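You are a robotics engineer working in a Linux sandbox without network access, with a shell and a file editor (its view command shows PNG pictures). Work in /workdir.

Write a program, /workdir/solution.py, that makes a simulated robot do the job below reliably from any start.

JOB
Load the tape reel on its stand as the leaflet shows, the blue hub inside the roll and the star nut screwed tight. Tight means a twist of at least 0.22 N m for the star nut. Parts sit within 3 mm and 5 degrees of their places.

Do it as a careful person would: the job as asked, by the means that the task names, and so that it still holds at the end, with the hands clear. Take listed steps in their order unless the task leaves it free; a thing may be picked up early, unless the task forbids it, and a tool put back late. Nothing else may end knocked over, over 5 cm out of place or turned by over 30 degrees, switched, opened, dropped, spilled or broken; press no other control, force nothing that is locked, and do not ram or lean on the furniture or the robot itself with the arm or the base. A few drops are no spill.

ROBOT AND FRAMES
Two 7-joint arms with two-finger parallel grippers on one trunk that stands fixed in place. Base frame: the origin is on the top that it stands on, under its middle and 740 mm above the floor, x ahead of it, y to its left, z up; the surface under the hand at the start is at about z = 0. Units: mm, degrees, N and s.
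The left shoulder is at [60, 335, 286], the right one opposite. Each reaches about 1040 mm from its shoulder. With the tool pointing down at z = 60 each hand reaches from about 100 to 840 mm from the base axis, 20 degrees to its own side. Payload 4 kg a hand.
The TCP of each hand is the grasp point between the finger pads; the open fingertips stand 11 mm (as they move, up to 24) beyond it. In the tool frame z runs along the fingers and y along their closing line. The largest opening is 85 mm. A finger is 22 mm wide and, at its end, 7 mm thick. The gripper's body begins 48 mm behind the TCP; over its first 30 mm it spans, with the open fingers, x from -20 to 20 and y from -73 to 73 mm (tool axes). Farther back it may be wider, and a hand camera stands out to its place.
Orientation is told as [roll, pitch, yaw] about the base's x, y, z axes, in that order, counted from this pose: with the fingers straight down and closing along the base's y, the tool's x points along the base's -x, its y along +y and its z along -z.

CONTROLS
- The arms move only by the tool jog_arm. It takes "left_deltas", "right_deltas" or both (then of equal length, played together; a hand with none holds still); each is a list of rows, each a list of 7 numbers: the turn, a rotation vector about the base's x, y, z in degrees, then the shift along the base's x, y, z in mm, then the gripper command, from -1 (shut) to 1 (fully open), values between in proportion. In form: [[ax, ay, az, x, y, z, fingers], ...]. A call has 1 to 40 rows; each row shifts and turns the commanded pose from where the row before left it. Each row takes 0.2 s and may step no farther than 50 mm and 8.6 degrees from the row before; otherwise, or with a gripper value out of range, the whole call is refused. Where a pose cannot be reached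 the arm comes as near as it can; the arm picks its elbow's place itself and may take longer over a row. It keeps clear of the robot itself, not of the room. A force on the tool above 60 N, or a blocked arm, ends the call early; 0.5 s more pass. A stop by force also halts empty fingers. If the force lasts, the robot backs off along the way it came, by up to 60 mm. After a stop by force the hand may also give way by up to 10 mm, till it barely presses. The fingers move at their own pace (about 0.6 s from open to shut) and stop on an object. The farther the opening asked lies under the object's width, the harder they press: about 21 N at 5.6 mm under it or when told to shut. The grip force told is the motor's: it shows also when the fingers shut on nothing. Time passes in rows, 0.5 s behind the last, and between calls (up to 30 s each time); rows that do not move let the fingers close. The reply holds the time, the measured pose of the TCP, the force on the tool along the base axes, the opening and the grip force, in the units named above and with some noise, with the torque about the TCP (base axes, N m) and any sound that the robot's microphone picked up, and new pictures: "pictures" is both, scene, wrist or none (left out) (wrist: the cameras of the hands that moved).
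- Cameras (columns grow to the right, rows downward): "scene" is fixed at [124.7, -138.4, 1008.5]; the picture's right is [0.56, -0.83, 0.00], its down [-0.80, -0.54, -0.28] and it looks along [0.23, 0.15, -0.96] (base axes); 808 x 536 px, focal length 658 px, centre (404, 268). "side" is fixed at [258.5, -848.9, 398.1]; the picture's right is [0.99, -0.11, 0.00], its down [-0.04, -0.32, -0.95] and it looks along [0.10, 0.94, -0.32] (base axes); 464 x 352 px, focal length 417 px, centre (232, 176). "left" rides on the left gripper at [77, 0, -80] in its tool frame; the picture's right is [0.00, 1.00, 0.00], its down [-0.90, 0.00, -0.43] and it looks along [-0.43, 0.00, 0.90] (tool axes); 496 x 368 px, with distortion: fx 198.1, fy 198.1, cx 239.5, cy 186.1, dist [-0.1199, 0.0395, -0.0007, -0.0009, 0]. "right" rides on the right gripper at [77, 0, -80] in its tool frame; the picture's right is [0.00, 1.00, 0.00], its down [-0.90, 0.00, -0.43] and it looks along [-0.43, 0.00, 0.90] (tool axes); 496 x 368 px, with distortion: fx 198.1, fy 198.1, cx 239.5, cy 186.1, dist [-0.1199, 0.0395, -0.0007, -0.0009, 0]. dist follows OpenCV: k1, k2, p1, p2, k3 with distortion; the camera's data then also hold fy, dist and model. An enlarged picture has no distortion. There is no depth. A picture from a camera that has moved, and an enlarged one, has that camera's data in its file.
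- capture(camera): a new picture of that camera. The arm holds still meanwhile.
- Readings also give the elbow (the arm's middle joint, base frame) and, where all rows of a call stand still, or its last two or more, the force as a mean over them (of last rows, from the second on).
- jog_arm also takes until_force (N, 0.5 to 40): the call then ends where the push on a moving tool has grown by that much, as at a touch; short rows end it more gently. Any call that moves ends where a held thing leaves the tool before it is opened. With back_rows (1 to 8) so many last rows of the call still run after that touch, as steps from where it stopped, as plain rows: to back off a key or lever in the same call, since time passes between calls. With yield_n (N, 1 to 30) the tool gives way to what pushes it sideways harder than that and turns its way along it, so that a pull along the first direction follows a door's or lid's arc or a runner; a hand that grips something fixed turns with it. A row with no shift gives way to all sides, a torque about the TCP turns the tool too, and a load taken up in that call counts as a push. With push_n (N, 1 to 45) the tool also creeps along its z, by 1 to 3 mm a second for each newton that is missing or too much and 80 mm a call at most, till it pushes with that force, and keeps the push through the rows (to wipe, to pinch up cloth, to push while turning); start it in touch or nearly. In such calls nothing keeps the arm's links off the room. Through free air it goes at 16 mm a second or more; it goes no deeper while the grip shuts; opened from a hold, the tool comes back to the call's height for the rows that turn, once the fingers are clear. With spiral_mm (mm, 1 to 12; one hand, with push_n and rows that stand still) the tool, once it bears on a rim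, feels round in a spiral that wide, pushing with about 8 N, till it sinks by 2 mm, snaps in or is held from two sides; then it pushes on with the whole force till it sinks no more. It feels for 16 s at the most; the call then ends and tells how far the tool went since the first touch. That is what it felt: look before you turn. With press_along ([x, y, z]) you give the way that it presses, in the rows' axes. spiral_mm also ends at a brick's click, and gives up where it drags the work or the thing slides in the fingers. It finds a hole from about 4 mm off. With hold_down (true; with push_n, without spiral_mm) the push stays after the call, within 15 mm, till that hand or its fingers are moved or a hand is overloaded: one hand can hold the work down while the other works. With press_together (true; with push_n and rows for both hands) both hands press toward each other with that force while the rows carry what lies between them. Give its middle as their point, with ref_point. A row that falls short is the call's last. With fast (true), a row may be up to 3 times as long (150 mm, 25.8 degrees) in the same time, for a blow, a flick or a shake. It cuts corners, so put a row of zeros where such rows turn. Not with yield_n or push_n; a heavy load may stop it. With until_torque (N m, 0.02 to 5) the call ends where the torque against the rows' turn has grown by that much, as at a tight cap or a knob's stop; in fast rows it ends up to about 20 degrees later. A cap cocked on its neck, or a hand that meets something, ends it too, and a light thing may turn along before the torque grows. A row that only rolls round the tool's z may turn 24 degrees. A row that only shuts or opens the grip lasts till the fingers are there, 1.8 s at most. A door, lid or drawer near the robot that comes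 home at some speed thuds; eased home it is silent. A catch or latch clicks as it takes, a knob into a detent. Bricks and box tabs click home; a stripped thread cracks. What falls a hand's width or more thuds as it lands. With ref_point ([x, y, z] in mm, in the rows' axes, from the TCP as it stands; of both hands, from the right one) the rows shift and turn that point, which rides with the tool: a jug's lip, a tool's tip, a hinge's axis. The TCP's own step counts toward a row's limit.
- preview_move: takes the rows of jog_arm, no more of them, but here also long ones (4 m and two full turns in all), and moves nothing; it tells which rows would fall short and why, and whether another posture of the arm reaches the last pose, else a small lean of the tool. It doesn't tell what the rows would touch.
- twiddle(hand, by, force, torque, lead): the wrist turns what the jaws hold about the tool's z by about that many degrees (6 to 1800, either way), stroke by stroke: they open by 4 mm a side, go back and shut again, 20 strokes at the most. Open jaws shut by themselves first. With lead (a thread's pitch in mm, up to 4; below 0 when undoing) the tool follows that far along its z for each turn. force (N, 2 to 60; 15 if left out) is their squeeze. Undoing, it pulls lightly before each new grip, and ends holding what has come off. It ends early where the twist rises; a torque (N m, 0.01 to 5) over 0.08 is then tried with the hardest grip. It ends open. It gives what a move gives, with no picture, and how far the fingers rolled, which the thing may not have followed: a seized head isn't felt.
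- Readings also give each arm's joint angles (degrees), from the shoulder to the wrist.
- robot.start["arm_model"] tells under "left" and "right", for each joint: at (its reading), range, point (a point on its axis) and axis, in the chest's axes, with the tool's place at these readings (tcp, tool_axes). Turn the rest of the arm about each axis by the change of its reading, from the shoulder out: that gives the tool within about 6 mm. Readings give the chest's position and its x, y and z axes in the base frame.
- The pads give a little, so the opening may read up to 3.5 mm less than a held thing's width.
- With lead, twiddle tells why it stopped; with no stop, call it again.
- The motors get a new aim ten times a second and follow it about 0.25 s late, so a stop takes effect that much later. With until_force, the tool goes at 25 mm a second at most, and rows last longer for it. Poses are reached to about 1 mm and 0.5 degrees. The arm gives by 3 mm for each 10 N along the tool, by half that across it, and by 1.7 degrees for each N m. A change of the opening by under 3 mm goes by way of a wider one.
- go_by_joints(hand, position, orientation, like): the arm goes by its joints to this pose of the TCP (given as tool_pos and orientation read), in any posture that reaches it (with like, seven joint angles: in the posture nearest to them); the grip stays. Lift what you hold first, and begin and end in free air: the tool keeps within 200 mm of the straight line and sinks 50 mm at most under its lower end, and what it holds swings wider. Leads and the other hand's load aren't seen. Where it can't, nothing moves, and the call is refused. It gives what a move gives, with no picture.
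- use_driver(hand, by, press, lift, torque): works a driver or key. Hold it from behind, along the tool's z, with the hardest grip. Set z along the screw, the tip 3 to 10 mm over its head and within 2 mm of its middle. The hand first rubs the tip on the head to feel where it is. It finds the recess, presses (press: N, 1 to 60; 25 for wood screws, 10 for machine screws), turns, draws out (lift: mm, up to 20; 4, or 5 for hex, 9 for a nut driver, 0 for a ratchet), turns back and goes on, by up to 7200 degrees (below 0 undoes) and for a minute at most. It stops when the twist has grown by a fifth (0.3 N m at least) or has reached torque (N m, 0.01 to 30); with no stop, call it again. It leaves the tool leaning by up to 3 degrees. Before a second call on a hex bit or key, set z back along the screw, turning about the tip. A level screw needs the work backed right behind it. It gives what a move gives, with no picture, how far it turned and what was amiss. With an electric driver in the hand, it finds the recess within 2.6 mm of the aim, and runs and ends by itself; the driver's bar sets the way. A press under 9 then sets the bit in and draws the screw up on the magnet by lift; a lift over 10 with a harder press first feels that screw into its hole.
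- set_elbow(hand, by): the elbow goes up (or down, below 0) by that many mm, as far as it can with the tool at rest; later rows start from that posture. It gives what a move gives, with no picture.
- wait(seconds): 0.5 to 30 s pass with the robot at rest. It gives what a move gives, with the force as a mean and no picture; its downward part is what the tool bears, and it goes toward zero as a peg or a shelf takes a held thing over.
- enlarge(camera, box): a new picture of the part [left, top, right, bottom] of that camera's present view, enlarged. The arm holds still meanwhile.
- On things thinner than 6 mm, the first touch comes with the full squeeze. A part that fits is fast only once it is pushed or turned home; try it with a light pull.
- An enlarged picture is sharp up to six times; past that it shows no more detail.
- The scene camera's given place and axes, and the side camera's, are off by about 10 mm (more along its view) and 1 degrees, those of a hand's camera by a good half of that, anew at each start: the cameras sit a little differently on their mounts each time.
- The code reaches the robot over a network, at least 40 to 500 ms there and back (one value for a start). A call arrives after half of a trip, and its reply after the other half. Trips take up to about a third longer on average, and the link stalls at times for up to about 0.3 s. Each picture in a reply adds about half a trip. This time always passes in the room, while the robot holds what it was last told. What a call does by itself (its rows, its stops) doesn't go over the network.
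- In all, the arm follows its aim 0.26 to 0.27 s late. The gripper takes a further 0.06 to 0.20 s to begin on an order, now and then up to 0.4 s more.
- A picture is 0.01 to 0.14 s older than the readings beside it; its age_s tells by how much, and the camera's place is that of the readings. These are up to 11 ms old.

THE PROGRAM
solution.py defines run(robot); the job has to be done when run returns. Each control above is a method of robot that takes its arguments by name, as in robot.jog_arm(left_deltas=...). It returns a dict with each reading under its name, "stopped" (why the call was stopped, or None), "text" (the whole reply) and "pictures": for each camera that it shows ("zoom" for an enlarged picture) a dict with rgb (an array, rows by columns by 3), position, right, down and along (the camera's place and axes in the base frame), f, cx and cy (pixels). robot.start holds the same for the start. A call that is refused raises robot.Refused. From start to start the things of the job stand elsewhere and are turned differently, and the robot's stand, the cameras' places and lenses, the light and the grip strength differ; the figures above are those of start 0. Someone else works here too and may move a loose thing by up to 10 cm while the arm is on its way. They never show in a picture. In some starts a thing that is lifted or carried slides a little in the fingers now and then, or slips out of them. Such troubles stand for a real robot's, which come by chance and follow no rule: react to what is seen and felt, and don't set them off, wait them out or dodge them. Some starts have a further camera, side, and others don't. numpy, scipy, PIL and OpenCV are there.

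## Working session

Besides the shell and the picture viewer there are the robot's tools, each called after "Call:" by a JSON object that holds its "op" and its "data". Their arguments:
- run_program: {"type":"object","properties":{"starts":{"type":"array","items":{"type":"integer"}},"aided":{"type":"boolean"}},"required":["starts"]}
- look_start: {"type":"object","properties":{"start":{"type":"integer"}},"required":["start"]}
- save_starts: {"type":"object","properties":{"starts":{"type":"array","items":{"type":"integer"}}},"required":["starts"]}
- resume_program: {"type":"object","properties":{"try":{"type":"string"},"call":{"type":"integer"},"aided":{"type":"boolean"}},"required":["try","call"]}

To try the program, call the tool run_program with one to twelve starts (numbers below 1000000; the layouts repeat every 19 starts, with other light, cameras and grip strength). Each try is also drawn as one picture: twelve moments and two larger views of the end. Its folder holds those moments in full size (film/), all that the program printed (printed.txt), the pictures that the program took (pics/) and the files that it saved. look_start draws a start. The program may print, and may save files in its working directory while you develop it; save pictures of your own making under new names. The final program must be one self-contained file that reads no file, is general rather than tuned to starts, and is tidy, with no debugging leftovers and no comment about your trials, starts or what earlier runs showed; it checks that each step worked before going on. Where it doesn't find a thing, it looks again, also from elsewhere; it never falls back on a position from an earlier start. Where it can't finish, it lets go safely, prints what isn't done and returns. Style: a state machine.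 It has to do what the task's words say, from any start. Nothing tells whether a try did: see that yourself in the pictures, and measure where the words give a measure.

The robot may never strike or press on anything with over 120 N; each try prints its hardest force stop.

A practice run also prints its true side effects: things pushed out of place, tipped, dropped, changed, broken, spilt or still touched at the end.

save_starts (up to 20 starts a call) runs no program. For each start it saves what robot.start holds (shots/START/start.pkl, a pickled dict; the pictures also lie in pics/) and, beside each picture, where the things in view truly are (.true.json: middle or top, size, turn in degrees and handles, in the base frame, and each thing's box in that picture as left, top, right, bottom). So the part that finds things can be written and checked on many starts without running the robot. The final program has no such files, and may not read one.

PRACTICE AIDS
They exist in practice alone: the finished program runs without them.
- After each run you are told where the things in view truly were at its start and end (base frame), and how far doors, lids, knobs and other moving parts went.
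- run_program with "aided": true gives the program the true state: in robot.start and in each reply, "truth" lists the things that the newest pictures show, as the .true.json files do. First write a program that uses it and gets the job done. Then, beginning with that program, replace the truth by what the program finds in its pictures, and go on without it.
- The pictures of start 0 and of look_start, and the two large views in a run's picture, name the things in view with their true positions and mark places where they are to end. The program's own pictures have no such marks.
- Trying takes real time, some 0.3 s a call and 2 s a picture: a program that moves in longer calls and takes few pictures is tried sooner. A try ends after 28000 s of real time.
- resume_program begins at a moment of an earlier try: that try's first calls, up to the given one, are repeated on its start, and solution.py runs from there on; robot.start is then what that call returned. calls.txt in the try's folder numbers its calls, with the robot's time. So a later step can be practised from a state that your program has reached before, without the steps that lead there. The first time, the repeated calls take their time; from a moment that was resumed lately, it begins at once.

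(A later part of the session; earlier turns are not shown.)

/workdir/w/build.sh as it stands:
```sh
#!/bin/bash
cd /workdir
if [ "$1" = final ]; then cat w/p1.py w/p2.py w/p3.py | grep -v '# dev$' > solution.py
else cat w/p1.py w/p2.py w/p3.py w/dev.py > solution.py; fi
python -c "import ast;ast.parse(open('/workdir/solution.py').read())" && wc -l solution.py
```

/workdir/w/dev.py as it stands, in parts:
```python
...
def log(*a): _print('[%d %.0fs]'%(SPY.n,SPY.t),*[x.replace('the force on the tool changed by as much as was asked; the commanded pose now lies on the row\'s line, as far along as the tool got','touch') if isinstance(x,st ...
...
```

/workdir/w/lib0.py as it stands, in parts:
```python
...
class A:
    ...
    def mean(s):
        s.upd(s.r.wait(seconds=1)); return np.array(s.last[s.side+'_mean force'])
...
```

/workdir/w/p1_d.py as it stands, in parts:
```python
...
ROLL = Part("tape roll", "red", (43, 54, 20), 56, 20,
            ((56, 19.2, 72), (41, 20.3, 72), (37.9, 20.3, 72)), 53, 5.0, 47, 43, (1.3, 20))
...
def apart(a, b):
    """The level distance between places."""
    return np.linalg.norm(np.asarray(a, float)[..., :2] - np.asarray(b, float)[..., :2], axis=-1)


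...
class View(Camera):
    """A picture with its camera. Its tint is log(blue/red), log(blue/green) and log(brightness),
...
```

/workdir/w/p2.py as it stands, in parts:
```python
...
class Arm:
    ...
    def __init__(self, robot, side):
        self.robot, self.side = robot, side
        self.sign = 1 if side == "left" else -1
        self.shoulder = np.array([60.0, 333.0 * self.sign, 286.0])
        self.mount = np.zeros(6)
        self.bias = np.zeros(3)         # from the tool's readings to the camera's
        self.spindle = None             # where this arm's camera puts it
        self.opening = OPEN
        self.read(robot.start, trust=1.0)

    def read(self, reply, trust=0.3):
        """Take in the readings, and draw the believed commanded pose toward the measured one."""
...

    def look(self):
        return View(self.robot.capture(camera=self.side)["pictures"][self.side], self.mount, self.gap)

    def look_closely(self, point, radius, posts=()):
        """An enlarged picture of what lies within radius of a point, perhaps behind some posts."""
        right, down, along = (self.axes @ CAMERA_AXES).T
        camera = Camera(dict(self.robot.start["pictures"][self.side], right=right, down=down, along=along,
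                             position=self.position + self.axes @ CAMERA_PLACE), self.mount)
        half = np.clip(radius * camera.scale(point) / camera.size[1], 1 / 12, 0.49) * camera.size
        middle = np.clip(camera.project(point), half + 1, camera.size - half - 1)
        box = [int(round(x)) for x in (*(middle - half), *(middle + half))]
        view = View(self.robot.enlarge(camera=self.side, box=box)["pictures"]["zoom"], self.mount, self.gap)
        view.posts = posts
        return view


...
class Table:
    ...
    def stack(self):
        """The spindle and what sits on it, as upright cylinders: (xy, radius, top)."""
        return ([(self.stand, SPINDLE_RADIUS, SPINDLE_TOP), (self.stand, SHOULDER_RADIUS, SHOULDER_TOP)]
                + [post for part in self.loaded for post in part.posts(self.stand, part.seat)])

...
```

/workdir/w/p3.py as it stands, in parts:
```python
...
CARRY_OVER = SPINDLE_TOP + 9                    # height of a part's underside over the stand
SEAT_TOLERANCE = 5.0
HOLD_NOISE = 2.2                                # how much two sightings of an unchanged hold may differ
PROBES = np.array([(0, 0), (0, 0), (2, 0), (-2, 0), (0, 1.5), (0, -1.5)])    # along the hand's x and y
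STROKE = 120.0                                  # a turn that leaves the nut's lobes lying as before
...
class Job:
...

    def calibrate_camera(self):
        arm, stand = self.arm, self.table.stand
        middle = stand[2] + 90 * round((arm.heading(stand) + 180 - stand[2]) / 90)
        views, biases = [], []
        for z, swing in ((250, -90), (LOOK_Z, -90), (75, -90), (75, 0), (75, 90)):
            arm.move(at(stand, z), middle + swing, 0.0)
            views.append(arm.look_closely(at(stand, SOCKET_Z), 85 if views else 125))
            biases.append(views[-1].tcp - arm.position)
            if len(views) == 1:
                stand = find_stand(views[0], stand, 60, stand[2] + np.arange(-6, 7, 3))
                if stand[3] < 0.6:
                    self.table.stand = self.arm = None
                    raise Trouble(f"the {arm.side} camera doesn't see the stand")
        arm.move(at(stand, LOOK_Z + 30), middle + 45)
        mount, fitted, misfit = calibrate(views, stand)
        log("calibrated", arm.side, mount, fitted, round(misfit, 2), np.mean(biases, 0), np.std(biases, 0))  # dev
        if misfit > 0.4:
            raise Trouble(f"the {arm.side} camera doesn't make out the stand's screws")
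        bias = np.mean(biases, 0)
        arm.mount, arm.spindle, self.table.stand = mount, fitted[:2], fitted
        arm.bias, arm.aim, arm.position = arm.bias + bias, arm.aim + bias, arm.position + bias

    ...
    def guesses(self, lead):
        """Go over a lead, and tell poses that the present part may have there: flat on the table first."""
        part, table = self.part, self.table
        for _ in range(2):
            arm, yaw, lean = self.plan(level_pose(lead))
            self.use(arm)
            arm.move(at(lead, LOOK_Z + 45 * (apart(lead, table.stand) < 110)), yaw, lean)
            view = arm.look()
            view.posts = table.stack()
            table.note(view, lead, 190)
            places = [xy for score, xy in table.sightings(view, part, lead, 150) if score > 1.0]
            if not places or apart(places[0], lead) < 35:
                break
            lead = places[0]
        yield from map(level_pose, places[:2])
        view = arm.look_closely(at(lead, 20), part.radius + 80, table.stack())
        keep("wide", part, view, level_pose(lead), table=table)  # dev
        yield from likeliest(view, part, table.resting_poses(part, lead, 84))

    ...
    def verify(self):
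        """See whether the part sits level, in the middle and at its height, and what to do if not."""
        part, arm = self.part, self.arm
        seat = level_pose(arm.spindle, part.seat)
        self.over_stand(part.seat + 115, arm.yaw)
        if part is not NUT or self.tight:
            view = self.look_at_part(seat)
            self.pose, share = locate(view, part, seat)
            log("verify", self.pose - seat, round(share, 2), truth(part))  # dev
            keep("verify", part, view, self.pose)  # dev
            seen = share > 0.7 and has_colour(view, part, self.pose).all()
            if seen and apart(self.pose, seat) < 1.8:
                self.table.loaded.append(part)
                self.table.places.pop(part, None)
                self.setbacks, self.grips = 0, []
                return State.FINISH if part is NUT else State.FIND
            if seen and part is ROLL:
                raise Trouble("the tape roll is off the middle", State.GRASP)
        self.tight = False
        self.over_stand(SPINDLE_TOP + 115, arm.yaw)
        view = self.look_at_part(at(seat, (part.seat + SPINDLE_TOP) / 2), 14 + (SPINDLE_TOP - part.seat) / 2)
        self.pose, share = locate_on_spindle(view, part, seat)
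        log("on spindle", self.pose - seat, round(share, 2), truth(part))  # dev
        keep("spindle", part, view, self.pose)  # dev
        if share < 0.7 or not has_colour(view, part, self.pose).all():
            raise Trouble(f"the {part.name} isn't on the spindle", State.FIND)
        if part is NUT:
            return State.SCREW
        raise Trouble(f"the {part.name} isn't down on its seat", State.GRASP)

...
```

Call:
{"op": "run_program", "data": {"starts": [74,41], "aided": true}}

```text
start 74: the program ran to its end; ended at 113 s after 50 calls; force stops 0; side effects: none; picture: runs/031_start74/film.png
truly, at the start (base frame, mm): cork brake ring middle [318.0, -87.0, 5.0], turned 130.0 degrees; grey flange middle [139.0, -11.0, 8.0], turned -96.0 degrees; fresh tape roll middle [386.0, 86.0, 10.0], turned 167.0 degrees; blue core hub middle [503.0, -165.0, 17.0], turned 77.0 degrees; white flange middle [825.0, -5.0, 8.0], turned -17.0 degrees; thrust collar middle [604.0, -129.0, 6.0], turned 21.0 degrees; star nut middle [695.0, 50.0, 11.0], turned 23.0 degrees; leaflet middle [515.0, 308.0, 133.0], turned -2.0 degrees
truly, at the end (base frame, mm): cork brake ring middle [318.0, -87.0, 5.0], turned 130.0 degrees; grey flange middle [139.0, -11.0, 8.0], turned -96.0 degrees; fresh tape roll middle [386.0, 86.0, 10.0], turned 167.0 degrees; blue core hub middle [503.0, -165.0, 17.0], turned 77.0 degrees; white flange middle [825.0, -5.0, 8.0], turned -17.0 degrees; thrust collar middle [604.0, -129.0, 6.0], turned 21.0 degrees; star nut middle [695.0, 50.0, 11.0], turned 23.0 degrees; leaflet middle [515.0, 308.0, 133.0], turned -2.0 degrees
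-0.47] hand [-2.3  -1.05 -0.46] rot [-0.08  0.1  -0.03]
right 75 -45 aim [465.09 -22.    75.06] jog [465.3 -22.   75.2] cap [nan nan nan] cam-read base [ 2.72 -0.26 -0.75] hand [-2.72 -0.1  -0.76] rot [-0.02  0.12 -0.09]
right 75 0 aim [465.3  -22.27  74.94] jog [466.  -22.9  74.8] cap [nan nan nan] cam-read base [ 2.3   1.48 -0.75] hand [-2.73  0.23 -0.75] rot [ 0.    0.15 -0.06]
right 75 45 aim [465.15 -22.36  75.24] jog [465.5 -23.2  75.8] cap [nan nan nan] cam-read base [ 1.16  1.75 -0.59] hand [-1.88  0.92 -0.59] rot [ 0.05  0.18 -0.09]
right 75 90 aim [465.12 -22.18  74.94] jog [465.4 -22.6  74.8] cap [nan nan nan] cam-read base [-0.17  1.38 -0.09] hand [-1.2   0.71 -0.09] rot [ 0.05  0.08 -0.1 ]
right 75 0 aim [465.3  -22.03  74.76] jog [466.  -22.1  74.2] cap [nan nan nan] cam-read base [ 2.38  0.91 -0.8 ] hand [-2.44  0.74 -0.79] rot [-0.05  0.12  0.02]
right 75 -90 aim [465.12 -22.06  75.15] jog [465.4 -22.2  75.5] cap [nan nan nan] cam-read base [ 2.24 -1.36 -0.41] hand [-2.45 -0.94 -0.4 ] rot [-0.04  0.13 -0.03]
left 250 -90 aim [464.94 -22.21 249.67] jog [464.8 -22.7 248.9] cap [nan nan nan] cam-read base [ 1.2  -0.22  0.84] hand [ 0.63 -1.04  0.84] rot [0.03 0.06 0.04]
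left 145 -90 aim [464.7  -22.   144.88] jog [464.  -22.  144.6] cap [nan nan nan] cam-read base [ 0.82 -0.26  0.82] hand [ 0.34 -0.79  0.82] rot [-0.08  0.07 -0.08]
left 75 -90 aim [465.21 -22.36  74.76] jog [465.7 -23.2  74.2] cap [nan nan nan] cam-read base [ 1.11 -0.24  0.73] hand [ 0.56 -1.    0.73] rot [ 0.01  0.07 -0.06]
left 75 -45 aim [465.   -22.21  75.03] jog [465.  -22.7  75.1] cap [nan nan nan] cam-read base [ 0.95 -0.09  0.55] hand [-0.15 -0.94  0.55] rot [-0.08  0.05 -0.07]
left 75 0 aim [465.12 -22.06  75.03] jog [465.4 -22.2  75.1] cap [nan nan nan] cam-read base [ 0.88 -0.1   0.65] hand [-0.73 -0.51  0.65] rot [-0.03  0.08 -0.11]
left 75 45 aim [465.3  -22.09  74.85] jog [466.  -22.3  74.5] cap [nan nan nan] cam-read base [0.92 0.25 0.14] hand [-0.93 -0.19  0.14] rot [-0.11  0.08 -0.12]
left 75 90 aim [465.03 -22.21  75.  ] jog [465.1 -22.7  75. ] cap [nan nan nan] cam-read base [0.89 0.22 0.13] hand [-0.75  0.53  0.13] rot [ 0.01  0.12 -0.03]
left 75 0 aim [465.12 -21.73  75.06] jog [465.4 -21.1  75.2] cap [nan nan nan] cam-read base [ 1.2  -0.35  0.46] hand [-1.13 -0.52  0.46] rot [-0.05  0.12  0.02]
left 75 -90 aim [464.91 -22.09  74.73] jog [464.7 -22.3  74.1] cap [nan nan nan] cam-read base [0.81 0.21 0.29] hand [ 0.69 -0.47  0.29] rot [-0.03  0.05  0.03]

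start 41: the program ran to its end; ended at 108 s after 50 calls; force stops 0; side effects: none; picture: runs/031_start41/film.png
truly, at the start (base frame, mm): cork brake ring middle [430.0, 130.0, 5.0], turned -133.0 degrees; grey flange middle [248.0, 307.0, 8.0], turned -81.0 degrees; fresh tape roll middle [448.0, 277.0, 10.0], turned -73.0 degrees; blue core hub middle [205.0, -13.0, 17.0], turned -1.0 degrees; white flange middle [296.0, -269.0, 8.0], turned -111.0 degrees; thrust collar middle [210.0, 133.0, 6.0], turned 38.0 degrees; star nut middle [469.0, -86.0, 11.0], turned 3.0 degrees; leaflet middle [659.0, 33.0, 133.0], turned -86.0 degrees
truly, at the end (base frame, mm): cork brake ring middle [430.0, 130.0, 5.0], turned -133.0 degrees; grey flange middle [248.0, 307.0, 8.0], turned -81.0 degrees; fresh tape roll middle [448.0, 277.0, 10.0], turned -73.0 degrees; blue core hub middle [205.0, -13.0, 17.0], turned -1.0 degrees; white flange middle [296.0, -269.0, 8.0], turned -111.0 degrees; thrust collar middle [210.0, 133.0, 6.0], turned 38.0 degrees; star nut middle [469.0, -86.0, 11.0], turned 3.0 degrees; leaflet middle [659.0, 33.0, 133.0], turned -86.0 degrees
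 0.16 -0.12] hand [ 0.24 -0.03 -0.12] rot [0.01 0.13 0.  ]
right 75 -45 aim [317.91  83.09  75.12] jog [317.7  83.3  75.4] cap [nan nan nan] cam-read base [-0.14  0.53  0.19] hand [ 0.01 -0.55  0.19] rot [0.01 0.09 0.03]
right 75 0 aim [318.09  82.79  75.06] jog [318.3  82.3  75.2] cap [nan nan nan] cam-read base [-0.42  0.51 -0.28] hand [-0.22 -0.62 -0.28] rot [ 0.01  0.05 -0.03]
right 75 45 aim [317.97  83.03  74.97] jog [317.9  83.1  74.9] cap [nan nan nan] cam-read base [-0.32  0.59 -0.26] hand [-0.64 -0.18 -0.26] rot [-0.03  0.09 -0.04]
right 75 90 aim [318.03  82.88  74.97] jog [318.1  82.6  74.9] cap [nan nan nan] cam-read base [-0.39  0.2   0.37] hand [-0.44 -0.03  0.37] rot [ 0.    0.07 -0.01]
right 75 0 aim [317.94  82.97  75.18] jog [317.8  82.9  75.6] cap [nan nan nan] cam-read base [-0.35  0.33  0.06] hand [-0.1  -0.47  0.06] rot [-0.01  0.15  0.04]
right 75 -90 aim [318.    82.88  74.88] jog [318.   82.6  74.6] cap [nan nan nan] cam-read base [-0.44  0.5  -0.05] hand [ 0.64 -0.19 -0.05] rot [0.01 0.13 0.04]
left 250 -90 aim [318.03  82.7  249.88] jog [318.1  82.  249.6] cap [nan nan nan] cam-read base [-1.54 -0.72 -0.44] hand [-1.59  0.62 -0.45] rot [-0.07  0.12  0.  ]
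left 145 -90 aim [318.03  82.79 145.15] jog [318.1  82.3 145.5] cap [nan nan nan] cam-read base [-1.56 -0.7  -0.68] hand [-1.59  0.64 -0.69] rot [-0.04  0.08  0.02]
left 75 -90 aim [317.94  82.7   75.  ] jog [317.8  82.   75. ] cap [nan nan nan] cam-read base [-1.5  -0.39 -0.2 ] hand [-1.33  0.81 -0.2 ] rot [-0.01  0.09  0.02]
left 75 -45 aim [318.18  82.79  75.03] jog [318.6  82.3  75.1] cap [nan nan nan] cam-read base [-0.28 -0.97 -0.47] hand [-0.97  0.3  -0.47] rot [-0.04  0.17 -0.06]
left 75 0 aim [317.91  82.79  75.03] jog [317.7  82.3  75.1] cap [nan nan nan] cam-read base [ 1.08 -0.42 -0.48] hand [-1.07 -0.45 -0.48] rot [0.03 0.15 0.05]
left 75 45 aim [317.94  82.94  74.97] jog [317.8  82.8  74.9] cap [nan nan nan] cam-read base [ 1.42  0.51 -0.42] hand [-1.43 -0.49 -0.42] rot [0.04 0.14 0.06]
left 75 90 aim [318.21  82.97  75.06] jog [318.7  82.9  75.2] cap [nan nan nan] cam-read base [ 0.7   1.64 -0.47] hand [-1.67 -0.64 -0.47] rot [0.03 0.07 0.  ]
left 75 0 aim [318.06  82.88  75.03] jog [318.2  82.6  75.1] cap [nan nan nan] cam-read base [ 0.69 -0.67 -0.55] hand [-0.96  0.01 -0.54] rot [-0.01  0.13  0.07]
left 75 -90 aim [318.    82.79  74.94] jog [318.   82.3  74.8] cap [nan nan nan] cam-read base [-1.39 -0.78 -0.49] hand [-1.52  0.46 -0.49] rot [-0.06  0.13  0.01]
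```

```bash
cd /workdir; python - <<'E'
def sub(fn,pairs):
    s=open(fn).read()
    for a,b in pairs:
        assert s.count(a)==1,(fn,a,s.count(a))
        s=s.replace(a,b)
    open(fn,'w').write(s)
sub('w/p2.py',[("""        self.spindle = None             # where""","""        self.overhang = 0.0             # how much farther out from the fingers the camera is said to sit
        self.spindle = None             # where"""),
("""    def look(self):
        return View(self.robot.capture(camera=self.side)["pictures"][self.side], self.mount, self.gap)
""","""    def view_of(self, picture, posts):
        view = View(picture, self.mount, self.gap)
        view.tcp, view.posts = view.tcp + self.overhang * view.hand[:, 0], posts
        return view

    def look(self, posts=()):
        return self.view_of(self.robot.capture(camera=self.side)["pictures"][self.side], posts)
"""),
("""        view = View(self.robot.enlarge(camera=self.side, box=box)["pictures"]["zoom"], self.mount, self.gap)
        view.posts = posts
        return view
""","""        return self.view_of(self.robot.enlarge(camera=self.side, box=box)["pictures"]["zoom"], posts)
""")])
sub('w/p3.py',[("""            view = arm.look()
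            view.posts = table.stack()
""","""            view = arm.look(table.stack())
"""),
("""        views, biases = [], []
""","""        views, gaps = [], []
"""),
("""            biases.append(views[-1].tcp - arm.position)
""","""            gaps.extend(views[-1].tcp - arm.position)
"""),
("""        log("calibrated", arm.side, mount, fitted, round(misfit, 2), np.mean(biases, 0), np.std(biases, 0))  # dev
""",""),
("""        bias = np.mean(biases, 0)
        arm.mount, arm.spindle, self.table.stand = mount, fitted[:2], fitted
""","""        effects = np.vstack([np.c_[np.eye(3), -view.hand[:, 0]] for view in views])
        *bias, arm.overhang = np.linalg.lstsq(effects, gaps, rcond=None)[0]
        log("calibrated", arm.side, mount, fitted, round(misfit, 2), np.array(bias), round(arm.overhang, 2))  # dev
        arm.mount, arm.spindle, self.table.stand = mount, fitted[:2], fitted
"""),
("""    def calibrate_camera(self):
""","""    def calibrate_camera(self):
        \"\"\"Look at the stand's screws from several sides, and make the camera and the readings agree.\"\"\"
"""),
("""            if seen and apart(self.pose, seat) < 1.8:
""","""            if seen and apart(self.pose, seat) < (HUB_CHAMFER if part is ROLL and len(self.grips) > 1 else 1.8):
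"""),
("""SEAT_TOLERANCE = 5.0
""","""SEAT_TOLERANCE = 5.0
HUB_CHAMFER = 3.0                               # from this far off, the hub still draws the roll to the middle
""")])
E
w/build.sh
```

```text
1568 solution.py
```

Call:
{"op": "run_program", "data": {"starts": [74,41,76,77,78,79,80,81,82,83,84,85]}}

```text
start 74: the program ran to its end; ended at 859 s after 348 calls; force stops 0; side effects: none; picture: runs/032_start74/film.png
truly, at the start (base frame, mm): cork brake ring middle [318.0, -87.0, 5.0], turned 130.0 degrees; grey flange middle [139.0, -11.0, 8.0], turned -96.0 degrees; fresh tape roll middle [386.0, 86.0, 10.0], turned 167.0 degrees; blue core hub middle [503.0, -165.0, 17.0], turned 77.0 degrees; white flange middle [825.0, -5.0, 8.0], turned -17.0 degrees; thrust collar middle [604.0, -129.0, 6.0], turned 21.0 degrees; star nut middle [695.0, 50.0, 11.0], turned 23.0 degrees; leaflet middle [515.0, 308.0, 133.0], turned -2.0 degrees
truly, at the end (base frame, mm): cork brake ring middle [460.0, -18.0, 35.0], turned 117.0 degrees; grey flange middle [460.0, -18.0, 48.0], turned -96.0 degrees; fresh tape roll middle [460.0, -18.0, 53.0], turned 167.0 degrees; blue core hub middle [460.0, -18.0, 60.0], turned 76.0 degrees; white flange middle [460.0, -18.0, 71.0], turned -17.0 degrees; thrust collar middle [460.0, -18.0, 85.0], turned 21.0 degrees; star nut middle [460.0, -18.0, 101.0], turned 57.0 degrees; leaflet middle [515.0, 308.0, 133.0], turned -2.0 degrees
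[348] The reel is loaded and the star nut is tight.

start 41: the program ran to its end; ended at 736 s after 294 calls; force stops 0; side effects: none; picture: runs/032_start41/film.png
truly, at the start (base frame, mm): cork brake ring middle [430.0, 130.0, 5.0], turned -133.0 degrees; grey flange middle [248.0, 307.0, 8.0], turned -81.0 degrees; fresh tape roll middle [448.0, 277.0, 10.0], turned -73.0 degrees; blue core hub middle [205.0, -13.0, 17.0], turned -1.0 degrees; white flange middle [296.0, -269.0, 8.0], turned -111.0 degrees; thrust collar middle [210.0, 133.0, 6.0], turned 38.0 degrees; star nut middle [469.0, -86.0, 11.0], turned 3.0 degrees; leaflet middle [659.0, 33.0, 133.0], turned -86.0 degrees
truly, at the end (base frame, mm): cork brake ring middle [332.0, 90.0, 35.0], turned -133.0 degrees; grey flange middle [332.0, 90.0, 48.0], turned -82.0 degrees; fresh tape roll middle [332.0, 90.0, 53.0], turned -73.0 degrees; blue core hub middle [332.0, 90.0, 60.0], turned -1.0 degrees; white flange middle [333.0, 91.0, 71.0], turned -111.0 degrees; thrust collar middle [332.0, 90.0, 85.0], turned 37.0 degrees; star nut middle [332.0, 90.0, 101.0], turned 59.0 degrees
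[68] grasp: the grey flange is no longer where it was
[294] The reel is loaded and the star nut is tight.

start 76: the program ran to its end; ended at 692 s after 291 calls; force stops 0; side effects: none; picture: runs/032_start76/film.png
truly, at the start (base frame, mm): cork brake ring middle [434.0, 265.0, 5.0], turned 2.0 degrees; grey flange middle [141.0, 116.0, 8.0], turned 73.0 degrees; fresh tape roll middle [445.0, 114.0, 10.0], turned 163.0 degrees; blue core hub middle [428.0, -29.0, 17.0], turned -91.0 degrees; white flange middle [331.0, -289.0, 8.0], turned -20.0 degrees; thrust collar middle [220.0, -46.0, 6.0], turned 100.0 degrees; star nut middle [485.0, -113.0, 11.0], turned -89.0 degrees; leaflet middle [658.0, -108.0, 133.0], turned -87.0 degrees
truly, at the end (base frame, mm): cork brake ring middle [332.0, -110.0, 35.0], turned 3.0 degrees; grey flange middle [332.0, -110.0, 48.0], turned 73.0 degrees; fresh tape roll middle [332.0, -110.0, 53.0], turned 163.0 degrees; blue core hub middle [332.0, -110.0, 60.0], turned -92.0 degrees; white flange middle [333.0, -110.0, 71.0], turned -20.0 degrees; thrust collar middle [332.0, -110.0, 85.0], turned 100.0 degrees; star nut middle [332.0, -110.0, 101.0], turned -43.0 degrees
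[291] The reel is loaded and the star nut is tight.

start 77: the program ran to its end; ended at 757 s after 320 calls; force stops 0; side effects: none; picture: runs/032_start77/film.png
truly, at the start (base frame, mm): cork brake ring middle [305.0, 64.0, 5.0], turned 22.0 degrees; grey flange middle [462.0, 529.0, 8.0], turned -108.0 degrees; fresh tape roll middle [370.0, 344.0, 10.0], turned -115.0 degrees; blue core hub middle [209.0, 383.0, 17.0], turned -179.0 degrees; white flange middle [155.0, -130.0, 8.0], turned -103.0 degrees; thrust collar middle [399.0, 52.0, 6.0], turned 32.0 degrees; star nut middle [362.0, -36.0, 11.0], turned -64.0 degrees; leaflet middle [649.0, 177.0, 133.0], turned -87.0 degrees
truly, at the end (base frame, mm): cork brake ring middle [332.0, 190.0, 35.0], turned 21.0 degrees; grey flange middle [332.0, 190.0, 48.0], turned -109.0 degrees; fresh tape roll middle [332.0, 190.0, 53.0], turned -115.0 degrees; blue core hub middle [332.0, 190.0, 60.0], turned -179.0 degrees; white flange middle [333.0, 190.0, 71.0], turned -101.0 degrees; thrust collar middle [332.0, 190.0, 85.0], turned 43.0 degrees; star nut middle [332.0, 190.0, 101.0], turned -20.0 degrees
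[210] carry: the right arm was stopped: stopped in row 6 (right hand): the held thing left the tool; the commanded pose is now the measured one
[320] The reel is loaded and the star nut is tight.

start 78: the program ran to its end; ended at 792 s after 370 calls; force stops 0; side effects: none; picture: runs/032_start78/film.png
truly, at the start (base frame, mm): cork brake ring middle [311.0, -79.0, 5.0], turned -166.0 degrees; grey flange middle [165.0, -100.0, 8.0], turned 161.0 degrees; fresh tape roll middle [234.0, 86.0, 10.0], turned 157.0 degrees; blue core hub middle [694.0, 108.0, 17.0], turned 117.0 degrees; white flange middle [813.0, -134.0, 8.0], turned 177.0 degrees; thrust collar middle [634.0, -31.0, 6.0], turned -51.0 degrees; star nut middle [410.0, 76.0, 11.0], turned 49.0 degrees; leaflet middle [455.0, 311.0, 133.0], turned 5.0 degrees
truly, at the end (base frame, mm): cork brake ring middle [460.0, -18.0, 35.0], turned -165.0 degrees; grey flange middle [460.0, -18.0, 48.0], turned 161.0 degrees; fresh tape roll middle [460.0, -18.0, 53.0], turned 158.0 degrees; blue core hub middle [460.0, -18.0, 60.0], turned 114.0 degrees; white flange middle [460.0, -19.0, 71.0], turned 177.0 degrees; thrust collar middle [460.0, -18.0, 85.0], turned -47.0 degrees; star nut middle [460.0, -18.0, 101.0], turned 17.0 degrees; leaflet middle [455.0, 311.0, 133.0], turned 5.0 degrees
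[46] grasp: the cork ring is no longer where it was
[158] carry: the left arm was stopped: stopped in row 8 (left hand): the held thing left the tool; the commanded pose is now the measured one
[262] carry: the right arm was stopped: stopped in row 3 (right hand): the held thing left the tool; the commanded pose is now the measured one
[370] The reel is loaded and the star nut is tight.

start 79: the program ran to its end; ended at 845 s after 355 calls; force stops 0; side effects: none; picture: runs/032_start79/film.png
truly, at the start (base frame, mm): cork brake ring middle [430.0, 129.0, 5.0], turned -133.0 degrees; grey flange middle [248.0, 307.0, 8.0], turned -81.0 degrees; fresh tape roll middle [448.0, 277.0, 10.0], turned -73.0 degrees; blue core hub middle [205.0, -13.0, 17.0], turned -1.0 degrees; white flange middle [296.0, -270.0, 8.0], turned -111.0 degrees; thrust collar middle [210.0, 133.0, 6.0], turned 38.0 degrees; star nut middle [469.0, -86.0, 11.0], turned 3.0 degrees; leaflet middle [659.0, 33.0, 133.0], turned -86.0 degrees
truly, at the end (base frame, mm): cork brake ring middle [332.0, 90.0, 35.0], turned -132.0 degrees; grey flange middle [332.0, 90.0, 48.0], turned -92.0 degrees; fresh tape roll middle [332.0, 90.0, 53.0], turned -73.0 degrees; blue core hub middle [332.0, 90.0, 60.0], turned -1.0 degrees; white flange middle [333.0, 90.0, 71.0], turned -112.0 degrees; thrust collar middle [332.0, 90.0, 85.0], turned 37.0 degrees; star nut middle [332.0, 90.0, 101.0], turned 50.0 degrees
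[104] carry: the left arm was stopped: stopped in row 7 (left hand): the held thing left the tool; the commanded pose is now the measured one
[116] grasp: the grey flange is no longer where it was
[355] The reel is loaded and the star nut is tight.

start 80: the program ran to its end; ended at 697 s after 314 calls; force stops 0; side effects: none; picture: runs/032_start80/film.png
truly, at the start (base frame, mm): cork brake ring middle [276.0, 242.0, 5.0], turned 146.0 degrees; grey flange middle [361.0, 388.0, 8.0], turned -94.0 degrees; fresh tape roll middle [410.0, 229.0, 10.0], turned -91.0 degrees; blue core hub middle [186.0, 89.0, 17.0], turned -152.0 degrees; white flange middle [574.0, -203.0, 8.0], turned 132.0 degrees; thrust collar middle [445.0, -48.0, 6.0], turned 104.0 degrees; star nut middle [414.0, 62.0, 11.0], turned -19.0 degrees; leaflet middle [632.0, 155.0, 133.0], turned -81.0 degrees
truly, at the end (base frame, mm): cork brake ring middle [332.0, 90.0, 35.0], turned 141.0 degrees; grey flange middle [332.0, 90.0, 48.0], turned -94.0 degrees; fresh tape roll middle [332.0, 90.0, 53.0], turned -92.0 degrees; blue core hub middle [332.0, 90.0, 60.0], turned -153.0 degrees; white flange middle [332.0, 91.0, 71.0], turned 131.0 degrees; thrust collar middle [332.0, 90.0, 85.0], turned 104.0 degrees; star nut middle [332.0, 90.0, 101.0], turned 95.0 degrees
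[165] carry: the right arm was stopped: stopped in row 3 (right hand): the held thing left the tool; the commanded pose is now the measured one
[314] The reel is loaded and the star nut is tight.

start 81: the program ran to its end; ended at 673 s after 288 calls; force stops 0; side effects: none; picture: runs/032_start81/film.png
truly, at the start (base frame, mm): cork brake ring middle [421.0, 99.0, 5.0], turned -20.0 degrees; grey flange middle [241.0, -217.0, 8.0], turned 22.0 degrees; fresh tape roll middle [312.0, 98.0, 10.0], turned -174.0 degrees; blue core hub middle [529.0, -209.0, 17.0], turned 30.0 degrees; white flange middle [756.0, 171.0, 8.0], turned 175.0 degrees; thrust collar middle [568.0, -48.0, 6.0], turned -49.0 degrees; star nut middle [596.0, 49.0, 11.0], turned -105.0 degrees; leaflet middle [408.0, 313.0, 133.0], turned -5.0 degrees
truly, at the end (base frame, mm): cork brake ring middle [460.0, -18.0, 35.0], turned -21.0 degrees; grey flange middle [460.0, -18.0, 48.0], turned 22.0 degrees; fresh tape roll middle [460.0, -18.0, 53.0], turned -174.0 degrees; blue core hub middle [460.0, -18.0, 60.0], turned 30.0 degrees; white flange middle [460.0, -18.0, 71.0], turned 175.0 degrees; thrust collar middle [460.0, -18.0, 85.0], turned -50.0 degrees; star nut middle [460.0, -18.0, 101.0], turned -123.0 degrees; leaflet middle [408.0, 313.0, 133.0], turned -5.0 degrees
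[288] The reel is loaded and the star nut is tight.

start 82: the program ran to its end; ended at 691 s after 290 calls; force stops 0; side effects: none; picture: runs/032_start82/film.png
truly, at the start (base frame, mm): cork brake ring middle [434.0, -139.0, 5.0], turned 36.0 degrees; grey flange middle [191.0, -7.0, 8.0], turned -40.0 degrees; fresh tape roll middle [426.0, 118.0, 10.0], turned -179.0 degrees; blue core hub middle [680.0, -102.0, 17.0], turned -106.0 degrees; white flange middle [732.0, 70.0, 8.0], turned -104.0 degrees; thrust collar middle [560.0, 83.0, 6.0], turned 33.0 degrees; star nut middle [517.0, -150.0, 11.0], turned 145.0 degrees; leaflet middle [435.0, 317.0, 133.0], turned -4.0 degrees
truly, at the end (base frame, mm): cork brake ring middle [460.0, -18.0, 35.0], turned 35.0 degrees; grey flange middle [460.0, -18.0, 48.0], turned -40.0 degrees; fresh tape roll middle [460.0, -18.0, 53.0], turned -179.0 degrees; blue core hub middle [460.0, -18.0, 60.0], turned -110.0 degrees; white flange middle [460.0, -18.0, 71.0], turned -104.0 degrees; thrust collar middle [460.0, -18.0, 85.0], turned 33.0 degrees; star nut middle [460.0, -18.0, 101.0], turned 177.0 degrees; leaflet middle [435.0, 317.0, 133.0], turned -4.0 degrees
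[290] The reel is loaded and the star nut is tight.

start 83: the program ran to its end; ended at 690 s after 288 calls; force stops 0; side effects: none; picture: runs/032_start83/film.png
truly, at the start (base frame, mm): cork brake ring middle [465.0, 214.0, 5.0], turned -2.0 degrees; grey flange middle [420.0, 380.0, 8.0], turned 26.0 degrees; fresh tape roll middle [447.0, -7.0, 10.0], turned 81.0 degrees; blue core hub middle [230.0, 192.0, 17.0], turned -118.0 degrees; white flange middle [306.0, -226.0, 8.0], turned 16.0 degrees; thrust collar middle [196.0, -33.0, 6.0], turned -146.0 degrees; star nut middle [211.0, 76.0, 11.0], turned -17.0 degrees; leaflet middle [654.0, 117.0, 133.0], turned -90.0 degrees
truly, at the end (base frame, mm): cork brake ring middle [332.0, 90.0, 35.0], turned -1.0 degrees; grey flange middle [332.0, 90.0, 48.0], turned 25.0 degrees; fresh tape roll middle [332.0, 90.0, 53.0], turned 81.0 degrees; blue core hub middle [332.0, 90.0, 60.0], turned -118.0 degrees; white flange middle [333.0, 90.0, 71.0], turned 15.0 degrees; thrust collar middle [332.0, 90.0, 85.0], turned -147.0 degrees; star nut middle [332.0, 90.0, 101.0], turned 36.0 degrees
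[288] The reel is loaded and the star nut is tight.

start 84: the program ran to its end; ended at 734 s after 316 calls; force stops 0; side effects: none; picture: runs/032_start84/film.png
truly, at the start (base frame, mm): cork brake ring middle [440.0, 92.0, 5.0], turned 147.0 degrees; grey flange middle [446.0, 424.0, 8.0], turned 107.0 degrees; fresh tape roll middle [217.0, 242.0, 10.0], turned 35.0 degrees; blue core hub middle [156.0, 92.0, 17.0], turned -10.0 degrees; white flange middle [477.0, -276.0, 8.0], turned 40.0 degrees; thrust collar middle [153.0, 0.0, 6.0], turned 147.0 degrees; star nut middle [371.0, 211.0, 11.0], turned -102.0 degrees; leaflet middle [660.0, 61.0, 133.0], turned -93.0 degrees
truly, at the end (base frame, mm): cork brake ring middle [332.0, 90.0, 35.0], turned 147.0 degrees; grey flange middle [332.0, 90.0, 48.0], turned 107.0 degrees; fresh tape roll middle [332.0, 90.0, 53.0], turned 34.0 degrees; blue core hub middle [332.0, 90.0, 60.0], turned -10.0 degrees; white flange middle [332.0, 91.0, 71.0], turned 40.0 degrees; thrust collar middle [332.0, 90.0, 85.0], turned 148.0 degrees; star nut middle [332.0, 90.0, 101.0], turned 177.0 degrees
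[316] The reel is loaded and the star nut is tight.

start 85: the program ran to its end; ended at 800 s after 307 calls; force stops 0; side effects: none; picture: runs/032_start85/film.png
truly, at the start (base frame, mm): cork brake ring middle [185.0, 222.0, 5.0], turned 135.0 degrees; grey flange middle [271.0, 467.0, 8.0], turned -60.0 degrees; fresh tape roll middle [384.0, 297.0, 10.0], turned 94.0 degrees; blue core hub middle [400.0, 160.0, 17.0], turned -138.0 degrees; white flange middle [324.0, -286.0, 8.0], turned 34.0 degrees; thrust collar middle [377.0, -62.0, 6.0], turned -134.0 degrees; star nut middle [285.0, -12.0, 11.0], turned 147.0 degrees; leaflet middle [580.0, 67.0, 133.0], turned -89.0 degrees
truly, at the end (base frame, mm): cork brake ring middle [282.0, 140.0, 35.0], turned 135.0 degrees; grey flange middle [282.0, 140.0, 48.0], turned -60.0 degrees; fresh tape roll middle [282.0, 140.0, 53.0], turned 94.0 degrees; blue core hub middle [282.0, 140.0, 60.0], turned -138.0 degrees; white flange middle [283.0, 140.0, 71.0], turned 34.0 degrees; thrust collar middle [282.0, 140.0, 85.0], turned -134.0 degrees; star nut middle [282.0, 140.0, 101.0], turned 163.0 degrees
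[307] The reel is loaded and the star nut is tight.
```

```bash
cd /workdir && cat w/build.sh && bash w/build.sh final && wc -l solution.py && awk 'length>120' solution.py | wc -l && grep -nE "log\(|keep\(|nudge|truth|pickle|open\(|# dev" solution.py | head; python3 -m py_compile solution.py && echo ok; python3 -m pyflakes solution.py 2>&1 | head
```

```text
#!/bin/bash
cd /workdir
if [ "$1" = final ]; then cat w/p1.py w/p2.py w/p3.py | grep -v '# dev$' > solution.py
else cat w/p1.py w/p2.py w/p3.py w/dev.py > solution.py; fi
python -c "import ast;ast.parse(open('/workdir/solution.py').read())" && wc -l solution.py
1476 solution.py
1476 solution.py
0
182:    """A picture with its camera. Its tint is log(blue/red), log(blue/green) and log(brightness),
188:        red, green, blue = cv2.split(np.log(soft))
189:        tint = cv2.merge([blue - red, blue - green, np.log(soft.mean(2))])
ok
python3.13: No module named pyflakes
```

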